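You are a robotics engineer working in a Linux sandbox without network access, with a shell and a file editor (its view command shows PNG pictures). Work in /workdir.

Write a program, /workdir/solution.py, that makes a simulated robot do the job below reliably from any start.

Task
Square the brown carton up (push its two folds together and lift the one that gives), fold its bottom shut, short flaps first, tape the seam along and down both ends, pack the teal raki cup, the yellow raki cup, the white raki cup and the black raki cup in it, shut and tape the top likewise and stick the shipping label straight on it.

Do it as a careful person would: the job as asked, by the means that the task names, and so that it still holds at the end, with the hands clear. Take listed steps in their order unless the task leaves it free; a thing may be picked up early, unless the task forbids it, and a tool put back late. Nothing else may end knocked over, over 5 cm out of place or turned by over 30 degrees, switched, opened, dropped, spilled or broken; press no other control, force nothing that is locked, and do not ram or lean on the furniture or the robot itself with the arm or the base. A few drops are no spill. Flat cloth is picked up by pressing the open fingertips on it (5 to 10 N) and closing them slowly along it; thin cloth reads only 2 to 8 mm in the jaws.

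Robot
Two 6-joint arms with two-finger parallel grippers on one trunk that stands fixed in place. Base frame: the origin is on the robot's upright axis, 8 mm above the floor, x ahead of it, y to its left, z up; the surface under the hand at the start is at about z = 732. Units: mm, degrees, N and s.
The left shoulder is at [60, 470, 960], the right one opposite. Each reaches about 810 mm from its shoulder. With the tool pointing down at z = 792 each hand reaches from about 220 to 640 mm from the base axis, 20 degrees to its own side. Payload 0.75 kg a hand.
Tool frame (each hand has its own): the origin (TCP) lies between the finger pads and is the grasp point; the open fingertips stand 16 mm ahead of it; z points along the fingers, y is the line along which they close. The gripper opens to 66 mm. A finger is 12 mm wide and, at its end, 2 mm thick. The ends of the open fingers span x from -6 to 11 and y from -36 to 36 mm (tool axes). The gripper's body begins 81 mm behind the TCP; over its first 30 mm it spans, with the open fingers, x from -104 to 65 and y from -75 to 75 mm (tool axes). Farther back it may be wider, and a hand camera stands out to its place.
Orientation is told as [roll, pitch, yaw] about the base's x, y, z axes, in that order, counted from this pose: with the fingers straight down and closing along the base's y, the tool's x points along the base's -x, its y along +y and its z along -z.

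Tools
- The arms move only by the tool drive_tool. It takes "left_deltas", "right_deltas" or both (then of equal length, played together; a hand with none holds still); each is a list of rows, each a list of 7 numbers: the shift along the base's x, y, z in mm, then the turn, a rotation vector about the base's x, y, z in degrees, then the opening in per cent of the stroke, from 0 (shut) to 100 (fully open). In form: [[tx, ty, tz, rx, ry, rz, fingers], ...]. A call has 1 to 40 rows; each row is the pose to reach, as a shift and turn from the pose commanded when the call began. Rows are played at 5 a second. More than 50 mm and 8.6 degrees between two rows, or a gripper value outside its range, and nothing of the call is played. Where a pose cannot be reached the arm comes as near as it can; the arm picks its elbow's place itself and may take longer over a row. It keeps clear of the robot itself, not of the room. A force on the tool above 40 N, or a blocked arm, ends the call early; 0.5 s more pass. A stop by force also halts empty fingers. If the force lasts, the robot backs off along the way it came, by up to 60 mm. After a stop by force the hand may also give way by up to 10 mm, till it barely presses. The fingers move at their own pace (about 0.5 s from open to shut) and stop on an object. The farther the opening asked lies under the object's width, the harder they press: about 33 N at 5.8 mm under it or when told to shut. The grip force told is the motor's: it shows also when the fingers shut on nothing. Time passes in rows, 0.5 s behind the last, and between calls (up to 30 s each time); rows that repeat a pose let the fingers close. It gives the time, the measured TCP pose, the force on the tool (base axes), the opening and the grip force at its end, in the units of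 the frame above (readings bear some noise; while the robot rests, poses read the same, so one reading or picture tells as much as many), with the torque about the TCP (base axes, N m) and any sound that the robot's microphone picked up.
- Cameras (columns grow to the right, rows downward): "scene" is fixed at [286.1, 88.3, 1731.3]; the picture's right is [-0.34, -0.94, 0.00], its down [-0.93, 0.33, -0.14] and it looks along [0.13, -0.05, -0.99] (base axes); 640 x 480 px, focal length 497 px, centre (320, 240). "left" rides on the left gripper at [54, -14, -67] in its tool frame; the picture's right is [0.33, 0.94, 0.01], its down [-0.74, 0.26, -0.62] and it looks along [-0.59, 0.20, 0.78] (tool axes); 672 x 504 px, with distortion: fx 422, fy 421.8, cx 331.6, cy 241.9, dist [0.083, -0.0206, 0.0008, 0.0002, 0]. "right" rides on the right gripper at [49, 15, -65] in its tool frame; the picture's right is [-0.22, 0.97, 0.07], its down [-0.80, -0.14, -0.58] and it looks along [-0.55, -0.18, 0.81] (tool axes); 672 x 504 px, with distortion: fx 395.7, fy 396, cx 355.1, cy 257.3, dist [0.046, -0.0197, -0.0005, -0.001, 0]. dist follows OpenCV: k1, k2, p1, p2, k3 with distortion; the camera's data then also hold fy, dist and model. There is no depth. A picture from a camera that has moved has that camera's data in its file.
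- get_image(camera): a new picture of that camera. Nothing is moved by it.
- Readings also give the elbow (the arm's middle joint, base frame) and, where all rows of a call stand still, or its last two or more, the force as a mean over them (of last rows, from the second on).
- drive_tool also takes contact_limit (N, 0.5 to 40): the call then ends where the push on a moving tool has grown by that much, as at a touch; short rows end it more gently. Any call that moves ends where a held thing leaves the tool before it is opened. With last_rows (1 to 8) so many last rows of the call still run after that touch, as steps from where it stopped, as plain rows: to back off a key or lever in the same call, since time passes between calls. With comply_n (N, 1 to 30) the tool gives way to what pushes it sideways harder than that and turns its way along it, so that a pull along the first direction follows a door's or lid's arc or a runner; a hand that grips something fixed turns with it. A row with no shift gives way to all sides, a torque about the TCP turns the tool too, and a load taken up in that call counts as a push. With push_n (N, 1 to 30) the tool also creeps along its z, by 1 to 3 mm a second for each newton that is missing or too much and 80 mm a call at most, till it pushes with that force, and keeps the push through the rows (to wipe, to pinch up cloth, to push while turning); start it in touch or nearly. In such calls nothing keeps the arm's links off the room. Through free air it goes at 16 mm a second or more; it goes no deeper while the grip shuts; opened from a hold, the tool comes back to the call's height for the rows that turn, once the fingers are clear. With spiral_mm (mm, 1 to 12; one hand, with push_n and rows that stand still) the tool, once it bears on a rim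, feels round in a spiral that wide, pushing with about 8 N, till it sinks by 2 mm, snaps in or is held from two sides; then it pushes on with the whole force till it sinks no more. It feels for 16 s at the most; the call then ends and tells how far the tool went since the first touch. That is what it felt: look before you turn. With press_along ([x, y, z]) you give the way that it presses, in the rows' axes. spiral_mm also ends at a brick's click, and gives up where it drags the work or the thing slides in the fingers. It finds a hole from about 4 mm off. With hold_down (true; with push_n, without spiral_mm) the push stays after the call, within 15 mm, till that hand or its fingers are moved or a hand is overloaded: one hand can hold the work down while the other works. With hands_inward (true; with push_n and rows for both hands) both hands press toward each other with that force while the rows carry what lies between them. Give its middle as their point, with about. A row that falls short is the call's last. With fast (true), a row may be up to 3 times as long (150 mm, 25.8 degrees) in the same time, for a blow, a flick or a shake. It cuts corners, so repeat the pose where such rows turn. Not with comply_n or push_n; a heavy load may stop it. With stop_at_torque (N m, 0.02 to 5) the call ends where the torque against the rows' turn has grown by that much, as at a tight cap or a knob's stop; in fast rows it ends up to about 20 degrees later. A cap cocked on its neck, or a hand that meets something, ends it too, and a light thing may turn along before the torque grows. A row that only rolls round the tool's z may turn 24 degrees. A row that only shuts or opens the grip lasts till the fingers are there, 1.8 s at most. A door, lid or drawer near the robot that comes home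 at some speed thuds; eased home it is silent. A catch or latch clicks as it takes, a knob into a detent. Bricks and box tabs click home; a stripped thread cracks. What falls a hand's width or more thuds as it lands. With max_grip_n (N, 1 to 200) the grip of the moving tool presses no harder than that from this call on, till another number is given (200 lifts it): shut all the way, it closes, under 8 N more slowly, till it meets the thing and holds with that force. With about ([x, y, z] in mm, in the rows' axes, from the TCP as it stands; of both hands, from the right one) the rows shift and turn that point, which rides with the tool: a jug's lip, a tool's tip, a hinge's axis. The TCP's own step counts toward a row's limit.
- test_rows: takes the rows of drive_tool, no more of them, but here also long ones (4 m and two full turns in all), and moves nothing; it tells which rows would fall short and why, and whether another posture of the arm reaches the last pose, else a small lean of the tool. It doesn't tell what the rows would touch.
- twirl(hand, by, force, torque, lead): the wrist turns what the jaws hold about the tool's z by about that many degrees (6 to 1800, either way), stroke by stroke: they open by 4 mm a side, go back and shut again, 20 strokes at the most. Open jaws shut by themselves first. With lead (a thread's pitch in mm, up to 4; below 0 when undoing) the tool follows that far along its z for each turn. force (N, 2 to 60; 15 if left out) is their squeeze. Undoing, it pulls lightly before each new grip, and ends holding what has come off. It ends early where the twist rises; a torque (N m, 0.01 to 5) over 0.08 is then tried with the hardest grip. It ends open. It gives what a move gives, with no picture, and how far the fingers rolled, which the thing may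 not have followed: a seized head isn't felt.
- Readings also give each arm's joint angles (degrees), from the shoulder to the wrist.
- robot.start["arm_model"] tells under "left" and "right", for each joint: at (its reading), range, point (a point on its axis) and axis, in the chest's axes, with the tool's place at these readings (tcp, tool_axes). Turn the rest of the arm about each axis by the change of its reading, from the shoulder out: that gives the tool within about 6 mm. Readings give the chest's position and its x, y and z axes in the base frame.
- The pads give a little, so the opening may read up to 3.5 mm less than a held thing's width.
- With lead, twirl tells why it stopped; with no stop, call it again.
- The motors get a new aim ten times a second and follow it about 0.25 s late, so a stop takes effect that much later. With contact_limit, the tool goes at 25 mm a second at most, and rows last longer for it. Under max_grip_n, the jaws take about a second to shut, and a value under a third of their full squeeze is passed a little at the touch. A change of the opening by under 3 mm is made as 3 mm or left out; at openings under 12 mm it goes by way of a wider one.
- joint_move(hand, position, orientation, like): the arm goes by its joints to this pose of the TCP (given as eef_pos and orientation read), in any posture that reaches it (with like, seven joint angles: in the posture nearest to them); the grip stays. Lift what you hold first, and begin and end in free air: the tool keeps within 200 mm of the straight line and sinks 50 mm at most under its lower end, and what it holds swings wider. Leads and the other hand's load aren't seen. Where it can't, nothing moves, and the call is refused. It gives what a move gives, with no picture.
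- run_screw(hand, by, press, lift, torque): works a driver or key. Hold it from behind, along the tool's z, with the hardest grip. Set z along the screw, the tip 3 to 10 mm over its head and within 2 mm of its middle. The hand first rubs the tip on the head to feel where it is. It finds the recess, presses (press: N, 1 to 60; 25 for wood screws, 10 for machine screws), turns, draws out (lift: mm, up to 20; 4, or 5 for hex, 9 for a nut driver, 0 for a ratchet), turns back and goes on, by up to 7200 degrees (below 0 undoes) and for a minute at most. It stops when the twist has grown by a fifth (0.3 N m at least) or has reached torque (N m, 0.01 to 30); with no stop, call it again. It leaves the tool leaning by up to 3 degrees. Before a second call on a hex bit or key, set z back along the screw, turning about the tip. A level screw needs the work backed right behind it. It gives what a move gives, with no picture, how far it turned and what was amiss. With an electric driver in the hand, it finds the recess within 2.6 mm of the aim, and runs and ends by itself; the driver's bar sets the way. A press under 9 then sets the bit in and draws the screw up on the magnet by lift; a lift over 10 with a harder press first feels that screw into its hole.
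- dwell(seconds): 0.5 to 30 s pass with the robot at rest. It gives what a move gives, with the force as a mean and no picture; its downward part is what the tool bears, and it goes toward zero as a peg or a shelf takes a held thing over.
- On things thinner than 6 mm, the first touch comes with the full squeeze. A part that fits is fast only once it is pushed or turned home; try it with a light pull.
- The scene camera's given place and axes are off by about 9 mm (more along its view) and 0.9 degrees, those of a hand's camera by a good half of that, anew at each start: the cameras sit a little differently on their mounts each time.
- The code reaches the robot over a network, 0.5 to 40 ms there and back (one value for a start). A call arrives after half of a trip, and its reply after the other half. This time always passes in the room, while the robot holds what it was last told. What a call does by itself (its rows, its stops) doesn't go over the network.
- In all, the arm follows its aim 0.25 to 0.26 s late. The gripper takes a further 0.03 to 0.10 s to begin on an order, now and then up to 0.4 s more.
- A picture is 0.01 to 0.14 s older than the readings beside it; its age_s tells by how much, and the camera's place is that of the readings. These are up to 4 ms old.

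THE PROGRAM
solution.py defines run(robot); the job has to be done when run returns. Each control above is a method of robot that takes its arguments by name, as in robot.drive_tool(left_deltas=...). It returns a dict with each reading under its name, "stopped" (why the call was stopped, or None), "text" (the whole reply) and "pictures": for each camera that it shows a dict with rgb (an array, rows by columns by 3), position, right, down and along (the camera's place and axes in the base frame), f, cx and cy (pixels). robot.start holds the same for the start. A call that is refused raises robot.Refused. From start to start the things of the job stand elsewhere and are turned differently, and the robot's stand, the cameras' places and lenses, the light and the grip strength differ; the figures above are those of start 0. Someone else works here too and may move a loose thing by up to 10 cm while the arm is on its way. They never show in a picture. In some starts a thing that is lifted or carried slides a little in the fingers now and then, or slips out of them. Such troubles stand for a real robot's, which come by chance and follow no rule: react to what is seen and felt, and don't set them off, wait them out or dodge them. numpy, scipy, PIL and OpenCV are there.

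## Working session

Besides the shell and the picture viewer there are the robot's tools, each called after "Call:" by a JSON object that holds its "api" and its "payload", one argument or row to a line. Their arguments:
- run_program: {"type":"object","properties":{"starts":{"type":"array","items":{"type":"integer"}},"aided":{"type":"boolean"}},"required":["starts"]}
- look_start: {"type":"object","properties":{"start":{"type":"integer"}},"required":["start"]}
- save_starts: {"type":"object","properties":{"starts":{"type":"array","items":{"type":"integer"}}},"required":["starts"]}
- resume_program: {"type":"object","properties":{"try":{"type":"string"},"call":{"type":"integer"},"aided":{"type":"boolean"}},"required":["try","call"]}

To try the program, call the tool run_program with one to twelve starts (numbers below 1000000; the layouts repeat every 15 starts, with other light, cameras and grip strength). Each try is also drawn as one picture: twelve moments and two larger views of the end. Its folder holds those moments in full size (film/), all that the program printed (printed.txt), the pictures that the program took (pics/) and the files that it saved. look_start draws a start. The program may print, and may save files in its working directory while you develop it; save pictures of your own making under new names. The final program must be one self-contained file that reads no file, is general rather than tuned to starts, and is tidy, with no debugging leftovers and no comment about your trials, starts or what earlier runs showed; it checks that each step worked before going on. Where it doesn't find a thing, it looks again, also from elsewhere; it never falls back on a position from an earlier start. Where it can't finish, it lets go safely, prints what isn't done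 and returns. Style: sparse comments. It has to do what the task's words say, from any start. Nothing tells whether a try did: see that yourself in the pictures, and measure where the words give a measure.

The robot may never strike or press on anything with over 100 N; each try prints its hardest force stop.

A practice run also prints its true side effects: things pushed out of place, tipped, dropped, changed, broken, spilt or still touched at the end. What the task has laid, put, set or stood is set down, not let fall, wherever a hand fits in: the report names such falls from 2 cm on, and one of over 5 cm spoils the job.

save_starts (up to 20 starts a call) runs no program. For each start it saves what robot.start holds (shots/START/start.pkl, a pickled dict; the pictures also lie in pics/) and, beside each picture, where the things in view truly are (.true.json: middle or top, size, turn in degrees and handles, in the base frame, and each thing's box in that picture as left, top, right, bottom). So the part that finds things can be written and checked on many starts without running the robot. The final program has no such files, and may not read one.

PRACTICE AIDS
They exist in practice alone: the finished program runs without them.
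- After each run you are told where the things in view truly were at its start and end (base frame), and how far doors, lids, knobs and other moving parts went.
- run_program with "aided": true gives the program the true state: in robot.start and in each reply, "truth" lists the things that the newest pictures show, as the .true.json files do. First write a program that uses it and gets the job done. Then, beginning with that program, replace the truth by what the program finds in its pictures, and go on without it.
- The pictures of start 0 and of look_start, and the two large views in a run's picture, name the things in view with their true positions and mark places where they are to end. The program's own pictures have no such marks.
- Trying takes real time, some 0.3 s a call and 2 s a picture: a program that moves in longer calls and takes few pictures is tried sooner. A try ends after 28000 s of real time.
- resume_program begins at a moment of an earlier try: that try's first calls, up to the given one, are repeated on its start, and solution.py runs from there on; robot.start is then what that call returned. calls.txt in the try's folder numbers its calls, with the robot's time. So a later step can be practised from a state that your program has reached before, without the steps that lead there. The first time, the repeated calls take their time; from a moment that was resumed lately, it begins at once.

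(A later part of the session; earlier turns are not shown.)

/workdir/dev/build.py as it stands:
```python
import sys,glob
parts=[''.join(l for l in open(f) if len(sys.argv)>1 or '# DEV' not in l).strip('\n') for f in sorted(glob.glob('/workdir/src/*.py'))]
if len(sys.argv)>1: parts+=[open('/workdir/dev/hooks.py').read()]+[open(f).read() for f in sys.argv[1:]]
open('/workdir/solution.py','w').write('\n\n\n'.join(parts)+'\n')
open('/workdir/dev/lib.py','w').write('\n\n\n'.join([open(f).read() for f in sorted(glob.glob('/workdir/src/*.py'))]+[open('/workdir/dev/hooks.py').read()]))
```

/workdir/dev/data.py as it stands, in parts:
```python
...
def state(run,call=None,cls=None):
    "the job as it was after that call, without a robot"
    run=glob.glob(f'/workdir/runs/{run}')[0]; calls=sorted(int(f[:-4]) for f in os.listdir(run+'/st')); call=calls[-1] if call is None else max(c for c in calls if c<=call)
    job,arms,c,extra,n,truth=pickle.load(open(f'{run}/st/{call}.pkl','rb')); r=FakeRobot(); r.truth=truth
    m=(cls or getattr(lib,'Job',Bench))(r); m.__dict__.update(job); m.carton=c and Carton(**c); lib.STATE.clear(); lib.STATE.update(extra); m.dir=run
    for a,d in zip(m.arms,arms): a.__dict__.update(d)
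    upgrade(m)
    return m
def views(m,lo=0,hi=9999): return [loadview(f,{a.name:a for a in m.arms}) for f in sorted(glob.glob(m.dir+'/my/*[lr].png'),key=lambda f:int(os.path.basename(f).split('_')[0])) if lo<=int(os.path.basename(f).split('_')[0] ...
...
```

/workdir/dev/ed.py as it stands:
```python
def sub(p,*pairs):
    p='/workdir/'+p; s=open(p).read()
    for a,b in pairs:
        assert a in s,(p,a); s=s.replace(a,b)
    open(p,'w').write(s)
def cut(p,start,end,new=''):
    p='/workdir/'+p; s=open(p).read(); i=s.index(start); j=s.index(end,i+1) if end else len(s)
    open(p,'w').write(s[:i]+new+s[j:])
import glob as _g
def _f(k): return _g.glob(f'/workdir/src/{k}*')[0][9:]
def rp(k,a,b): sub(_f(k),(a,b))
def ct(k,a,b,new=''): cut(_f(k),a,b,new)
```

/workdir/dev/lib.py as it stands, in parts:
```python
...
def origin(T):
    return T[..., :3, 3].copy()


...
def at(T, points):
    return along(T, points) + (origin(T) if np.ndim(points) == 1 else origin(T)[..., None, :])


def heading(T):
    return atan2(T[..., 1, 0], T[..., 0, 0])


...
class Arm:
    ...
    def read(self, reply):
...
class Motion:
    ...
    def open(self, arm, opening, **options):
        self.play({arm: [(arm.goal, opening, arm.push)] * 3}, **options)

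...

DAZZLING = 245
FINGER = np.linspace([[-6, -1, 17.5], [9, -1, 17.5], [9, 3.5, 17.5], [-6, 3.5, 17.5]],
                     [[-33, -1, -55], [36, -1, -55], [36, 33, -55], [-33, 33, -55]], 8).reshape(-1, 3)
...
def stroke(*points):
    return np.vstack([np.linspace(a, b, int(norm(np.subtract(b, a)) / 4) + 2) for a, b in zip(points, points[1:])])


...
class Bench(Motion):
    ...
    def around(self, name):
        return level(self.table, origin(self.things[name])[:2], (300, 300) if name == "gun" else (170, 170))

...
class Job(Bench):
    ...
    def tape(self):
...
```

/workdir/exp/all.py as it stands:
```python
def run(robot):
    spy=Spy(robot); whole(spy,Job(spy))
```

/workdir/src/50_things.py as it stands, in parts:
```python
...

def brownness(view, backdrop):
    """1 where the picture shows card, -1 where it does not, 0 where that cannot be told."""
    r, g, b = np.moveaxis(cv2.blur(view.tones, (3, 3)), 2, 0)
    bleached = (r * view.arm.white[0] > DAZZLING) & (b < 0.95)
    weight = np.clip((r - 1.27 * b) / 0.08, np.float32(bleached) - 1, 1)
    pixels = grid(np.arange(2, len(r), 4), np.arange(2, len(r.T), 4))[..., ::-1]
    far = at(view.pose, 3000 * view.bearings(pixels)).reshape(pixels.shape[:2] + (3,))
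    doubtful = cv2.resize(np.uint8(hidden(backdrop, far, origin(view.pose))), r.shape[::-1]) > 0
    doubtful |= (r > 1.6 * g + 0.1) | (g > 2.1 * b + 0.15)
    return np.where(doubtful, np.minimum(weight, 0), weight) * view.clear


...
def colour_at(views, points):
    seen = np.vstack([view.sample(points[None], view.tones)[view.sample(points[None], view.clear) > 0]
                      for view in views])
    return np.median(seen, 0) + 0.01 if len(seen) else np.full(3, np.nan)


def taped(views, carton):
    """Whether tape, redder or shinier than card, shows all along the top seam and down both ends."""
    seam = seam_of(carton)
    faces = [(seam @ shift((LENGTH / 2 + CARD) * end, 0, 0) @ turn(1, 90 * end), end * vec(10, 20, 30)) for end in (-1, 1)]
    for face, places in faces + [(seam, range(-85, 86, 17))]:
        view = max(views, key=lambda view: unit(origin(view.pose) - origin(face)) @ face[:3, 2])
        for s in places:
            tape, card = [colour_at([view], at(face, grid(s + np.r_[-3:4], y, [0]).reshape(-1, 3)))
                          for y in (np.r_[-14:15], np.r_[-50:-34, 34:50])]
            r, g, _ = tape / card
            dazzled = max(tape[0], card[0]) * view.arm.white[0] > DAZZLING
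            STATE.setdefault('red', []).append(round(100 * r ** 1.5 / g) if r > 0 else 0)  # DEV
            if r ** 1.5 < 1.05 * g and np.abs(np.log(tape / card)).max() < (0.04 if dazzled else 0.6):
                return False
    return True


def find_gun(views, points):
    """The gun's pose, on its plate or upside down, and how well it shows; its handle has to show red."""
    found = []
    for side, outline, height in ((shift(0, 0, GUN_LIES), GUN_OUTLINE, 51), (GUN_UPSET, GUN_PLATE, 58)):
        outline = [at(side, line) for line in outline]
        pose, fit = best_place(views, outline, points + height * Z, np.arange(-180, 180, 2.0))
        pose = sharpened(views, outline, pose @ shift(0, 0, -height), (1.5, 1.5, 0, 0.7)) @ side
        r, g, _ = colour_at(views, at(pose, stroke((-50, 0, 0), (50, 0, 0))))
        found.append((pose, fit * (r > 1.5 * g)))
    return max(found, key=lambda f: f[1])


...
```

View /workdir/view/a.png

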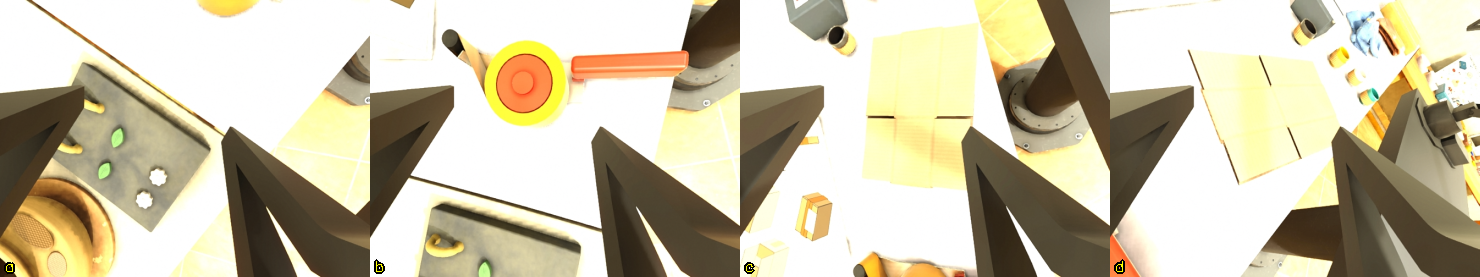

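View /workdir/view/b.png

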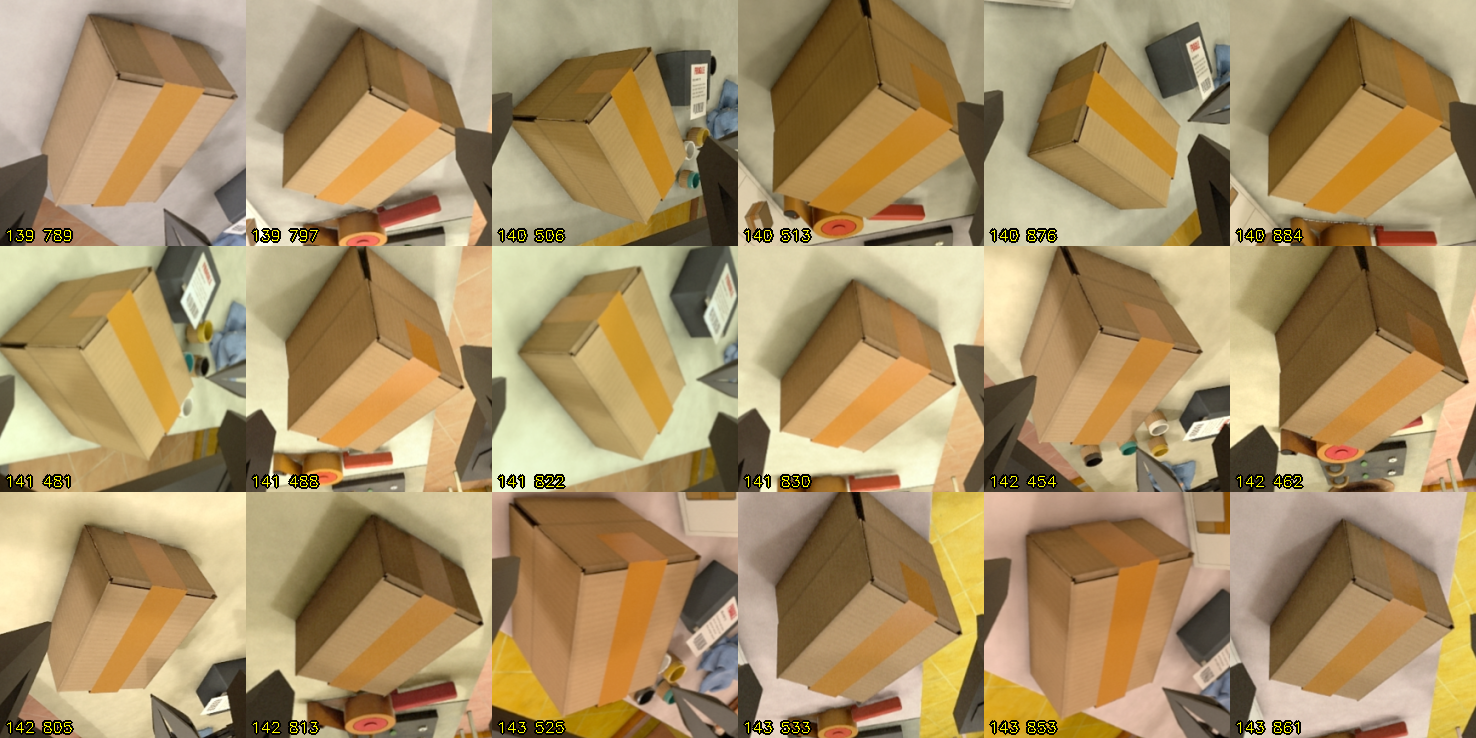

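```bash
cd /workdir && python - <<'E'
import sys; sys.path.insert(0,'dev')
from ed import *
rp('50','''def taped(views, carton):''','''def dazzled(views, red):
    """Whether that tone of red is more than one of the cameras can tell from others."""
    return red * max(view.arm.white[0] for view in views) > 245


def taped(views, carton):''')
s=open('src/50_things.py').read()
blk=s[s.index('def dazzled'):s.index('def taped')]
s=s.replace(blk,'').replace('def brownness(',blk.replace("Whether that tone of red is more than one of the cameras can tell from others.","Whether a camera is at the end of its range with that much red.")+'def brownness(')
open('src/50_things.py','w').write(s)
rp('50','(r * view.arm.white[0] > DAZZLING) & (b < 0.95)','dazzled([view], r) & (b < 0.95)')
rp('50','''            dazzled = max(tape[0], card[0]) * view.arm.white[0] > DAZZLING
''','''            sheen = 0.04 if dazzled([view], max(tape[0], card[0])) else 0.6
''')
rp('50','< (0.04 if dazzled else 0.6):','< sheen:')
rp('50','''        r, g, _ = colour_at(views, at(pose, stroke((-50, 0, 0), (50, 0, 0))))
        found.append((pose, fit * (r > 1.5 * g)))''','''        r, g, b = colour_at(views, at(pose, stroke((-50, 0, 0), (50, 0, 0))))
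        found.append((pose, fit * (r > 1.5 * g or dazzled(views, r) and r > 1.4 * b)))''')
rp('30','DAZZLING = 245\n','')
E
grep -n "dazzl\|DAZZ" src/* | cut -c1-150; grep -ln DAZZLING dev/*.py; python dev/build.py exp/all.py; ./p <<'E'
for run,c,lo in (('127_start119',163,160),('127_start119',169,164),('127_start119',412,410),('127_start119',204,170),('127_start120',108,0)):
    m=state(run,max(c,120)); V=views(m,lo,c)
    p,f=find_gun(V,m.around('gun')); print(run,c,origin(p).round(),round(heading(p)),round(f,2))
E
```

```text
src/50_things.py:55:def dazzled(views, red):
src/50_things.py:63:    bleached = dazzled([view], r) & (b < 0.95)
src/50_things.py:143:            sheen = 0.04 if dazzled([view], max(tape[0], card[0])) else 0.6
src/50_things.py:158:        found.append((pose, fit * (r > 1.5 * g or dazzled(views, r) and r > 1.4 * b)))
dev/lib.py
127_start119 163 [373. 409. 770.] -7 0.21
127_start119 169 [373. 409. 770.] -7 0.52
127_start119 412 [385. 455. 770.] -19 0.29
127_start119 204 [373. 409. 770.] -7 0.46
127_start120 108 [448. 435. 758.] 58 0.42
```

```bash
cd /workdir && cat src/10_geometry.py | sed -n 1,40p; cat src/25_motion.py
```

```text
import itertools
from collections import namedtuple
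from contextlib import suppress

import cv2
import numpy as np
from scipy import ndimage
from scipy.optimize import least_squares
from scipy.signal import fftconvolve
from scipy.sparse.csgraph import dijkstra
from scipy.spatial.transform import Rotation

X, Y, Z = np.eye(3)


class Failed(Exception):
    """A step of the job could not be done."""


class FellShort(Failed):
    """An arm could not follow its rows."""


# ---------------------------------------------------------------- geometry

def sin(degrees):
    return np.sin(np.radians(degrees))


def cos(degrees):
    return np.cos(np.radians(degrees))


def atan2(y, x):
    return np.degrees(np.arctan2(y, x))


def wrap(degrees, period=360):
    return (degrees + period / 2) % period - period / 2

# ------------------------------------------------------------------ motion

def shape_gap(a, b):
    (middles, radii), (others, other_radii) = a, b
    gaps = [(norm(others - middles[..., k, None, :]) - other_radii).min(-1) - radius for k, radius in enumerate(radii)]
    return np.min(gaps, 0)


def route(start, end, detours, weights, clearance, wanted):
    """The shortest way by some of the detours that keeps the wanted clearance, but near its ends."""
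    nodes = np.vstack([start, end, detours])
    first, last = clearance(nodes[:2]) - 2

    def free(q):
        near_ends = np.minimum(first + 0.1 * norm((q - start) * weights), last + 0.1 * norm((q - end) * weights))
        return clearance(q) >= np.minimum(wanted, near_ends)

    nodes = nodes[free(nodes) | (np.arange(len(nodes)) < 2)]
    lengths = norm((nodes[:, None] - nodes) * weights) + 10
    checked = set()
    for _ in range(1500):
        before = dijkstra(lengths, indices=1, return_predecessors=True)[1]
        if before[0] < 0:
            break
        way = [0]
        while way[-1] != 1:
            way.append(before[way[-1]])
        for a, b in set(zip(way, way[1:])) - checked:
            if not free(np.linspace(nodes[a], nodes[b], int(lengths[a, b] / 12) + 3)[1:-1]).all():
                lengths[a, b] = lengths[b, a] = 0
                break
            checked.add((a, b))
        else:
            return nodes[way]
    return None


class Motion:
    """Moves the arms through a room that is known as named lists of boxes."""

    def __init__(self, robot):
        self.robot = robot
        self.left, self.right = self.arms = [Arm(name, robot.start) for name in ("left", "right")]
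        self.room = {"trunk": [box(np.eye(4), [-400, -650, 780], [200, 650, 840]),
                               box(np.eye(4), [-400, -650, 600], [110, 650, 780])]}
        self.heard = ""
        self.random = np.random.default_rng(0)

    def take(self, reply):
        self.heard += " ".join(line for line in reply["text"].split("\n") if line.startswith("heard"))
        for arm in self.arms:
            arm.read(reply)
        return reply

    def other(self, arm):
        return self.right if arm is self.left else self.left

    def obstacles(self, ignore=()):
        return [b for name, boxes in self.room.items() if name not in ignore for b in boxes]

    def clearance(self, arm, q, opening, ignore=()):
        shape, other = arm.shape(q, opening), self.other(arm)
        gap = (gap_to(self.obstacles(ignore), shape[0]) - shape[1]).min(-1)
        return gap if "arm" in ignore else np.minimum(gap, shape_gap(shape, other.shape(other.goal, other.opening)))

    def rate(self, arm, poses, opening, ignore=(), rolls=(0, 180)):
        """How easily the hand passes through the poses (below 0: not), and its joint angles at the first."""
        poses = np.reshape(poses, (-1, 4, 4))
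        dense = np.concatenate([poses[:1]] + [between(A, B, int(distance(A, B) / 15) + 1)
                                              for A, B in zip(poses, poses[1:])])
        rated = []
        for roll, bent in itertools.product(rolls, (1, -1)):
            q = arm.ik(dense @ turn(2, roll), bent)
            ease = min(arm.margin(q).min(), 45 - np.abs(np.diff(q, axis=0)).max(initial=0), 15)
            if ease > -2:
                # The shapes are generous, so a slight overlap will do where nothing else does.
                gap = self.clearance(arm, q, arm.width if arm.held else opening, ignore).min()
                ease = min(ease, max(gap, gap / 3.5))
            rated.append((ease - roll / 60 - 0.01 * np.abs(q[0] - arm.goal).max(), ease, q[0]))
        return max(rated, key=lambda r: r[0])[1:]

    def choose(self, arm, options, opening, ignore=(), rolls=(0, 180)):
        """Of {key: poses}, the easiest one's key and first joint angles; earlier ones and near ones go first."""
        rated = []
        for rank, (key, poses) in enumerate(options.items()):
            ease, q = self.rate(arm, poses, opening, ignore, rolls)
            if ease > -2:
                rated.append((ease - 4 * rank / len(options) - 0.01 * np.abs(q - arm.goal).max(), key, q))
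        if not rated:
            raise Failed(f"the {arm.name} hand has no room to work")
        return max(rated, key=lambda r: r[0])[1:]

    def play(self, paths, **options):
        """Plays rows of (joint angles, opening, push) on one arm or on both."""
        self.heard = ""
        state = {arm: (arm.aim, arm.goal, arm.sense, arm.opening, arm.push) for arm in paths}
        rows = []
        for k in range(max(len(path) for path in paths.values())):
            before, state = state, {}
            for arm, path in paths.items():
                q, opening, push = path[min(k, len(path) - 1)]
                sense = np.clip(before[arm][2] + (q - before[arm][1]) / 0.08, -1, 1)
                state[arm] = (arm.command(q, sense, push), q, sense, opening, push)
            parts = int(max(distance(before[arm][0], state[arm][0]) for arm in paths) / 33) + 1
            aims = {arm: between(before[arm][0], state[arm][0], parts) for arm in paths}
            rows += [{arm: (aims[arm][i],) + state[arm][1:] for arm in paths} for i in range(parts)]
        for first in range(0, len(rows), 40):
            batch = rows[first:first + 40]
            deltas = {arm.name + "_deltas": [
                np.r_[difference(arm.aim, row[arm][0]), np.clip(row[arm][3] / STROKE * 100, 0, 100)].tolist()
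                for row in batch] for arm in paths}
            reply = self.take(self.robot.drive_tool(**deltas, **options))
            for arm in paths:
                arm.aim, arm.goal, arm.sense, arm.opening, arm.push = batch[-1][arm]
            short = [arm for arm in paths if arm.name + " hand out of reach" in reply["text"]]
            for arm in short:
                arm.anchored = False
            if reply["stopped"] or any(distance(arm.pose, arm.target) > 20 for arm in short):
                for arm in self.arms if reply["stopped"] else paths:
                    arm.halt()
                raise Failed(reply["stopped"]) if reply["stopped"] else FellShort("a hand fell short")

    def move(self, *legs, step=25, **options):
        """Moves the hands along their legs together, by up to step mm a row."""
        paths = {leg.arm: [] for leg in legs}
        here = {leg.arm: leg.arm.target for leg in legs}
        for k in range(len(legs[0].poses)):
            count = int(max(distance(here[leg.arm], leg.poses[k]) for leg in legs) / step) + 1
            for arm, poses, opening, pushes in legs:
                angles = arm.ik(between(here[arm], poses[k], count))
                if arm.margin(angles).min() < min(-2, arm.margin(arm.goal) - 1):
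                    raise Failed(f"the {arm.name} hand cannot reach {origin(poses[k]).round()}")
                paths[arm] += [(q, opening, pushes[k]) for q in angles]
                here[arm] = poses[k]
        self.play(paths, **options)

    def open(self, arm, opening, **options):
        self.play({arm: [(arm.goal, opening, arm.push)] * 3}, **options)

    def grasp(self, arm, what, least, most, force=200):
        self.open(arm, 0, max_grip_n=force)
        self.robot.log('grasp', what, arm.name, arm.width)  # DEV
        if not least <= arm.width <= most:
            raise Failed(f"the {arm.name} hand missed the {what}")

    def back_off(self, arm):
        """Lets go of a flap and draws the hand back from whatever it touches."""
        if self.clearance(arm, arm.goal, arm.width) < 20:
            self.move(arm.to(arm.pose), step=10)
            if not arm.held and arm.width > arm.opening + 1:
                self.open(arm, min(arm.width + 35, STROKE))
            ways = [arm.target @ shift(0, 0, -70), shift(0, 0, 30) @ arm.target @ shift(0, 0, -40), shift(0, 0, 60) @ arm.target]
            self.move(arm.to(max(ways, key=lambda pose: min(arm.margin(arm.ik(pose)), 1))), step=8)

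    def way(self, arm, end, opening):
        """Joint angles that lead clear of everything from where the arm is to end."""
        detours = [arm.ik(shift(0, 0, up) @ arm.fk(q) @ shift(0, 0, -back), np.sign(q[4]))
                   for q in (arm.goal, end) for up in (0, 40, 100, 180) for back in (0, 40, 100)]
        mixed = arm.goal + (end - arm.goal) * self.random.uniform(0, 1, (150, 6))
        mixed += self.random.normal([-5, -15, -5, 0, 0, 0], [15, 15, 15, 15, 20, 15], mixed.shape)
        detours = np.vstack([detours, mixed])
        for wanted in (30, 15, 5):
            found = route(arm.goal, end, detours[arm.margin(detours) > 2], vec(9, 9, 7, 3, 4, 2),
                          lambda q: self.clearance(arm, q, max(opening, arm.width)), wanted)
            if found is not None:
                return found
        raise Failed(f"the {arm.name} hand finds no free way")

    def go(self, arm, end, opening=None, step=7, tries=3):
        """Takes the arm to these joint angles by a free way."""
        opening = arm.opening if opening is None else opening
        nodes = self.way(arm, end, opening)
        angles = []
        for a, b in zip(nodes, nodes[1:]):
            q = np.linspace(a, b, int(np.abs(b - a).max() / step) + 2)[1:]
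            if a[4] * b[4] < 0:
                # A straight wrist cannot tell roll from twist, so both rest while it passes through.
                q = np.linspace(a, b, 2 * len(q) + 1)[1:]
                moving = np.cumsum(np.r_[np.abs(q[:-1, 4]) > 10, True])
                q[:, 3::2] = a[3::2] + np.outer(moving / moving[-1], (b - a)[3::2])
                q = q[np.abs(q[:, 4]) > 2]
            angles += list(q)
        try:
            self.play({arm: [(q, opening, np.zeros(6)) for q in angles]})
        except FellShort:
            if tries == 1:
                raise
            arm.goal = np.r_[arm.q[:4], np.copysign(14, end[4]) if abs(arm.q[4]) < 10 else arm.q[4], arm.q[5]]
            self.anchor(arm)
            return self.go(arm, end, opening, step, tries - 1)
        if not arm.anchored or np.abs(arm.q - end).max() > 8:
            self.anchor(arm)

    def reach(self, arm, options, opening, touching=(), rolls=(0, 180), step=7):
        """Goes to where a list of poses begins, or the easiest of {key: poses}, ready to follow it."""
        key, q = self.choose(arm, options if isinstance(options, dict) else {0: options}, opening, touching, rolls)
        self.go(arm, q, opening, step=step)
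        return key

    def anchor(self, arm):
        """Rows count from the commanded pose, so make that a known one."""
        aim = arm.command(arm.goal, arm.sense, arm.push)
        angles = Rotation.from_matrix(aim[:3, :3] @ np.diag([-1, 1, -1])).as_euler("xyz", degrees=True)
        try:
            self.take(self.robot.joint_move(hand=arm.name, position=origin(aim).tolist(),
                                            orientation=angles.tolist(), like=np.insert(arm.goal, 2, 0).tolist()))
            arm.aim, arm.anchored = aim, True
        except self.robot.Refused:
            arm.aim = arm.command(arm.q, arm.sense, arm.push)
        if np.abs(arm.q - arm.goal).max() > 20:
            arm.halt()
            raise Failed(f"the {arm.name} arm did not get to its place")

    def face(self, arm, target, offset, opening=STROKE):
        """Turns the hand's camera on the target from about that offset."""
        for spread in (70, 80, 100, 130):
            stray = np.vstack([np.zeros(3), self.random.normal(0, 25, (20, 3)), self.random.normal(0, spread, (60, 3))])
            cameras = np.array([frame(target + eye, -eye, vec(0.3, 0.2, 1)) for eye in offset + stray])
            poses = cameras[:, None] @ turn(2, np.arange(0, 360, 20)) @ turn(0, -10) @ inv(arm.mount)
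            q = np.array([arm.ik(poses, bent) for bent in (1, -1)])
            cost = (norm((q - arm.goal) * [1, 1, 1, 0.5, 0.5, 0.4]) * 0.3 + norm(stray)[:, None])[arm.margin(q) > 6]
            q = q[arm.margin(q) > 6]
            free = self.clearance(arm, q, opening) > 20
            if free.any():
                return self.go(arm, q[free][cost[free].argmin()], opening)
        raise Failed(f"the {arm.name} hand cannot look at {np.round(target)}")

    def settle(self, arm):
        for _ in range(4):
            before = arm.told
            self.take(self.robot.dwell(seconds=0.5))
            if distance(before, arm.told) < 0.6:
                return

    def picture(self, arm):
        self.settle(arm)
        return View(self.robot.get_image(camera=arm.name)["pictures"][arm.name], arm, self.other(arm))

    def look(self, arm, target, offset, opening=STROKE):
        self.face(arm, target, offset, opening)
        return self.picture(arm)
```

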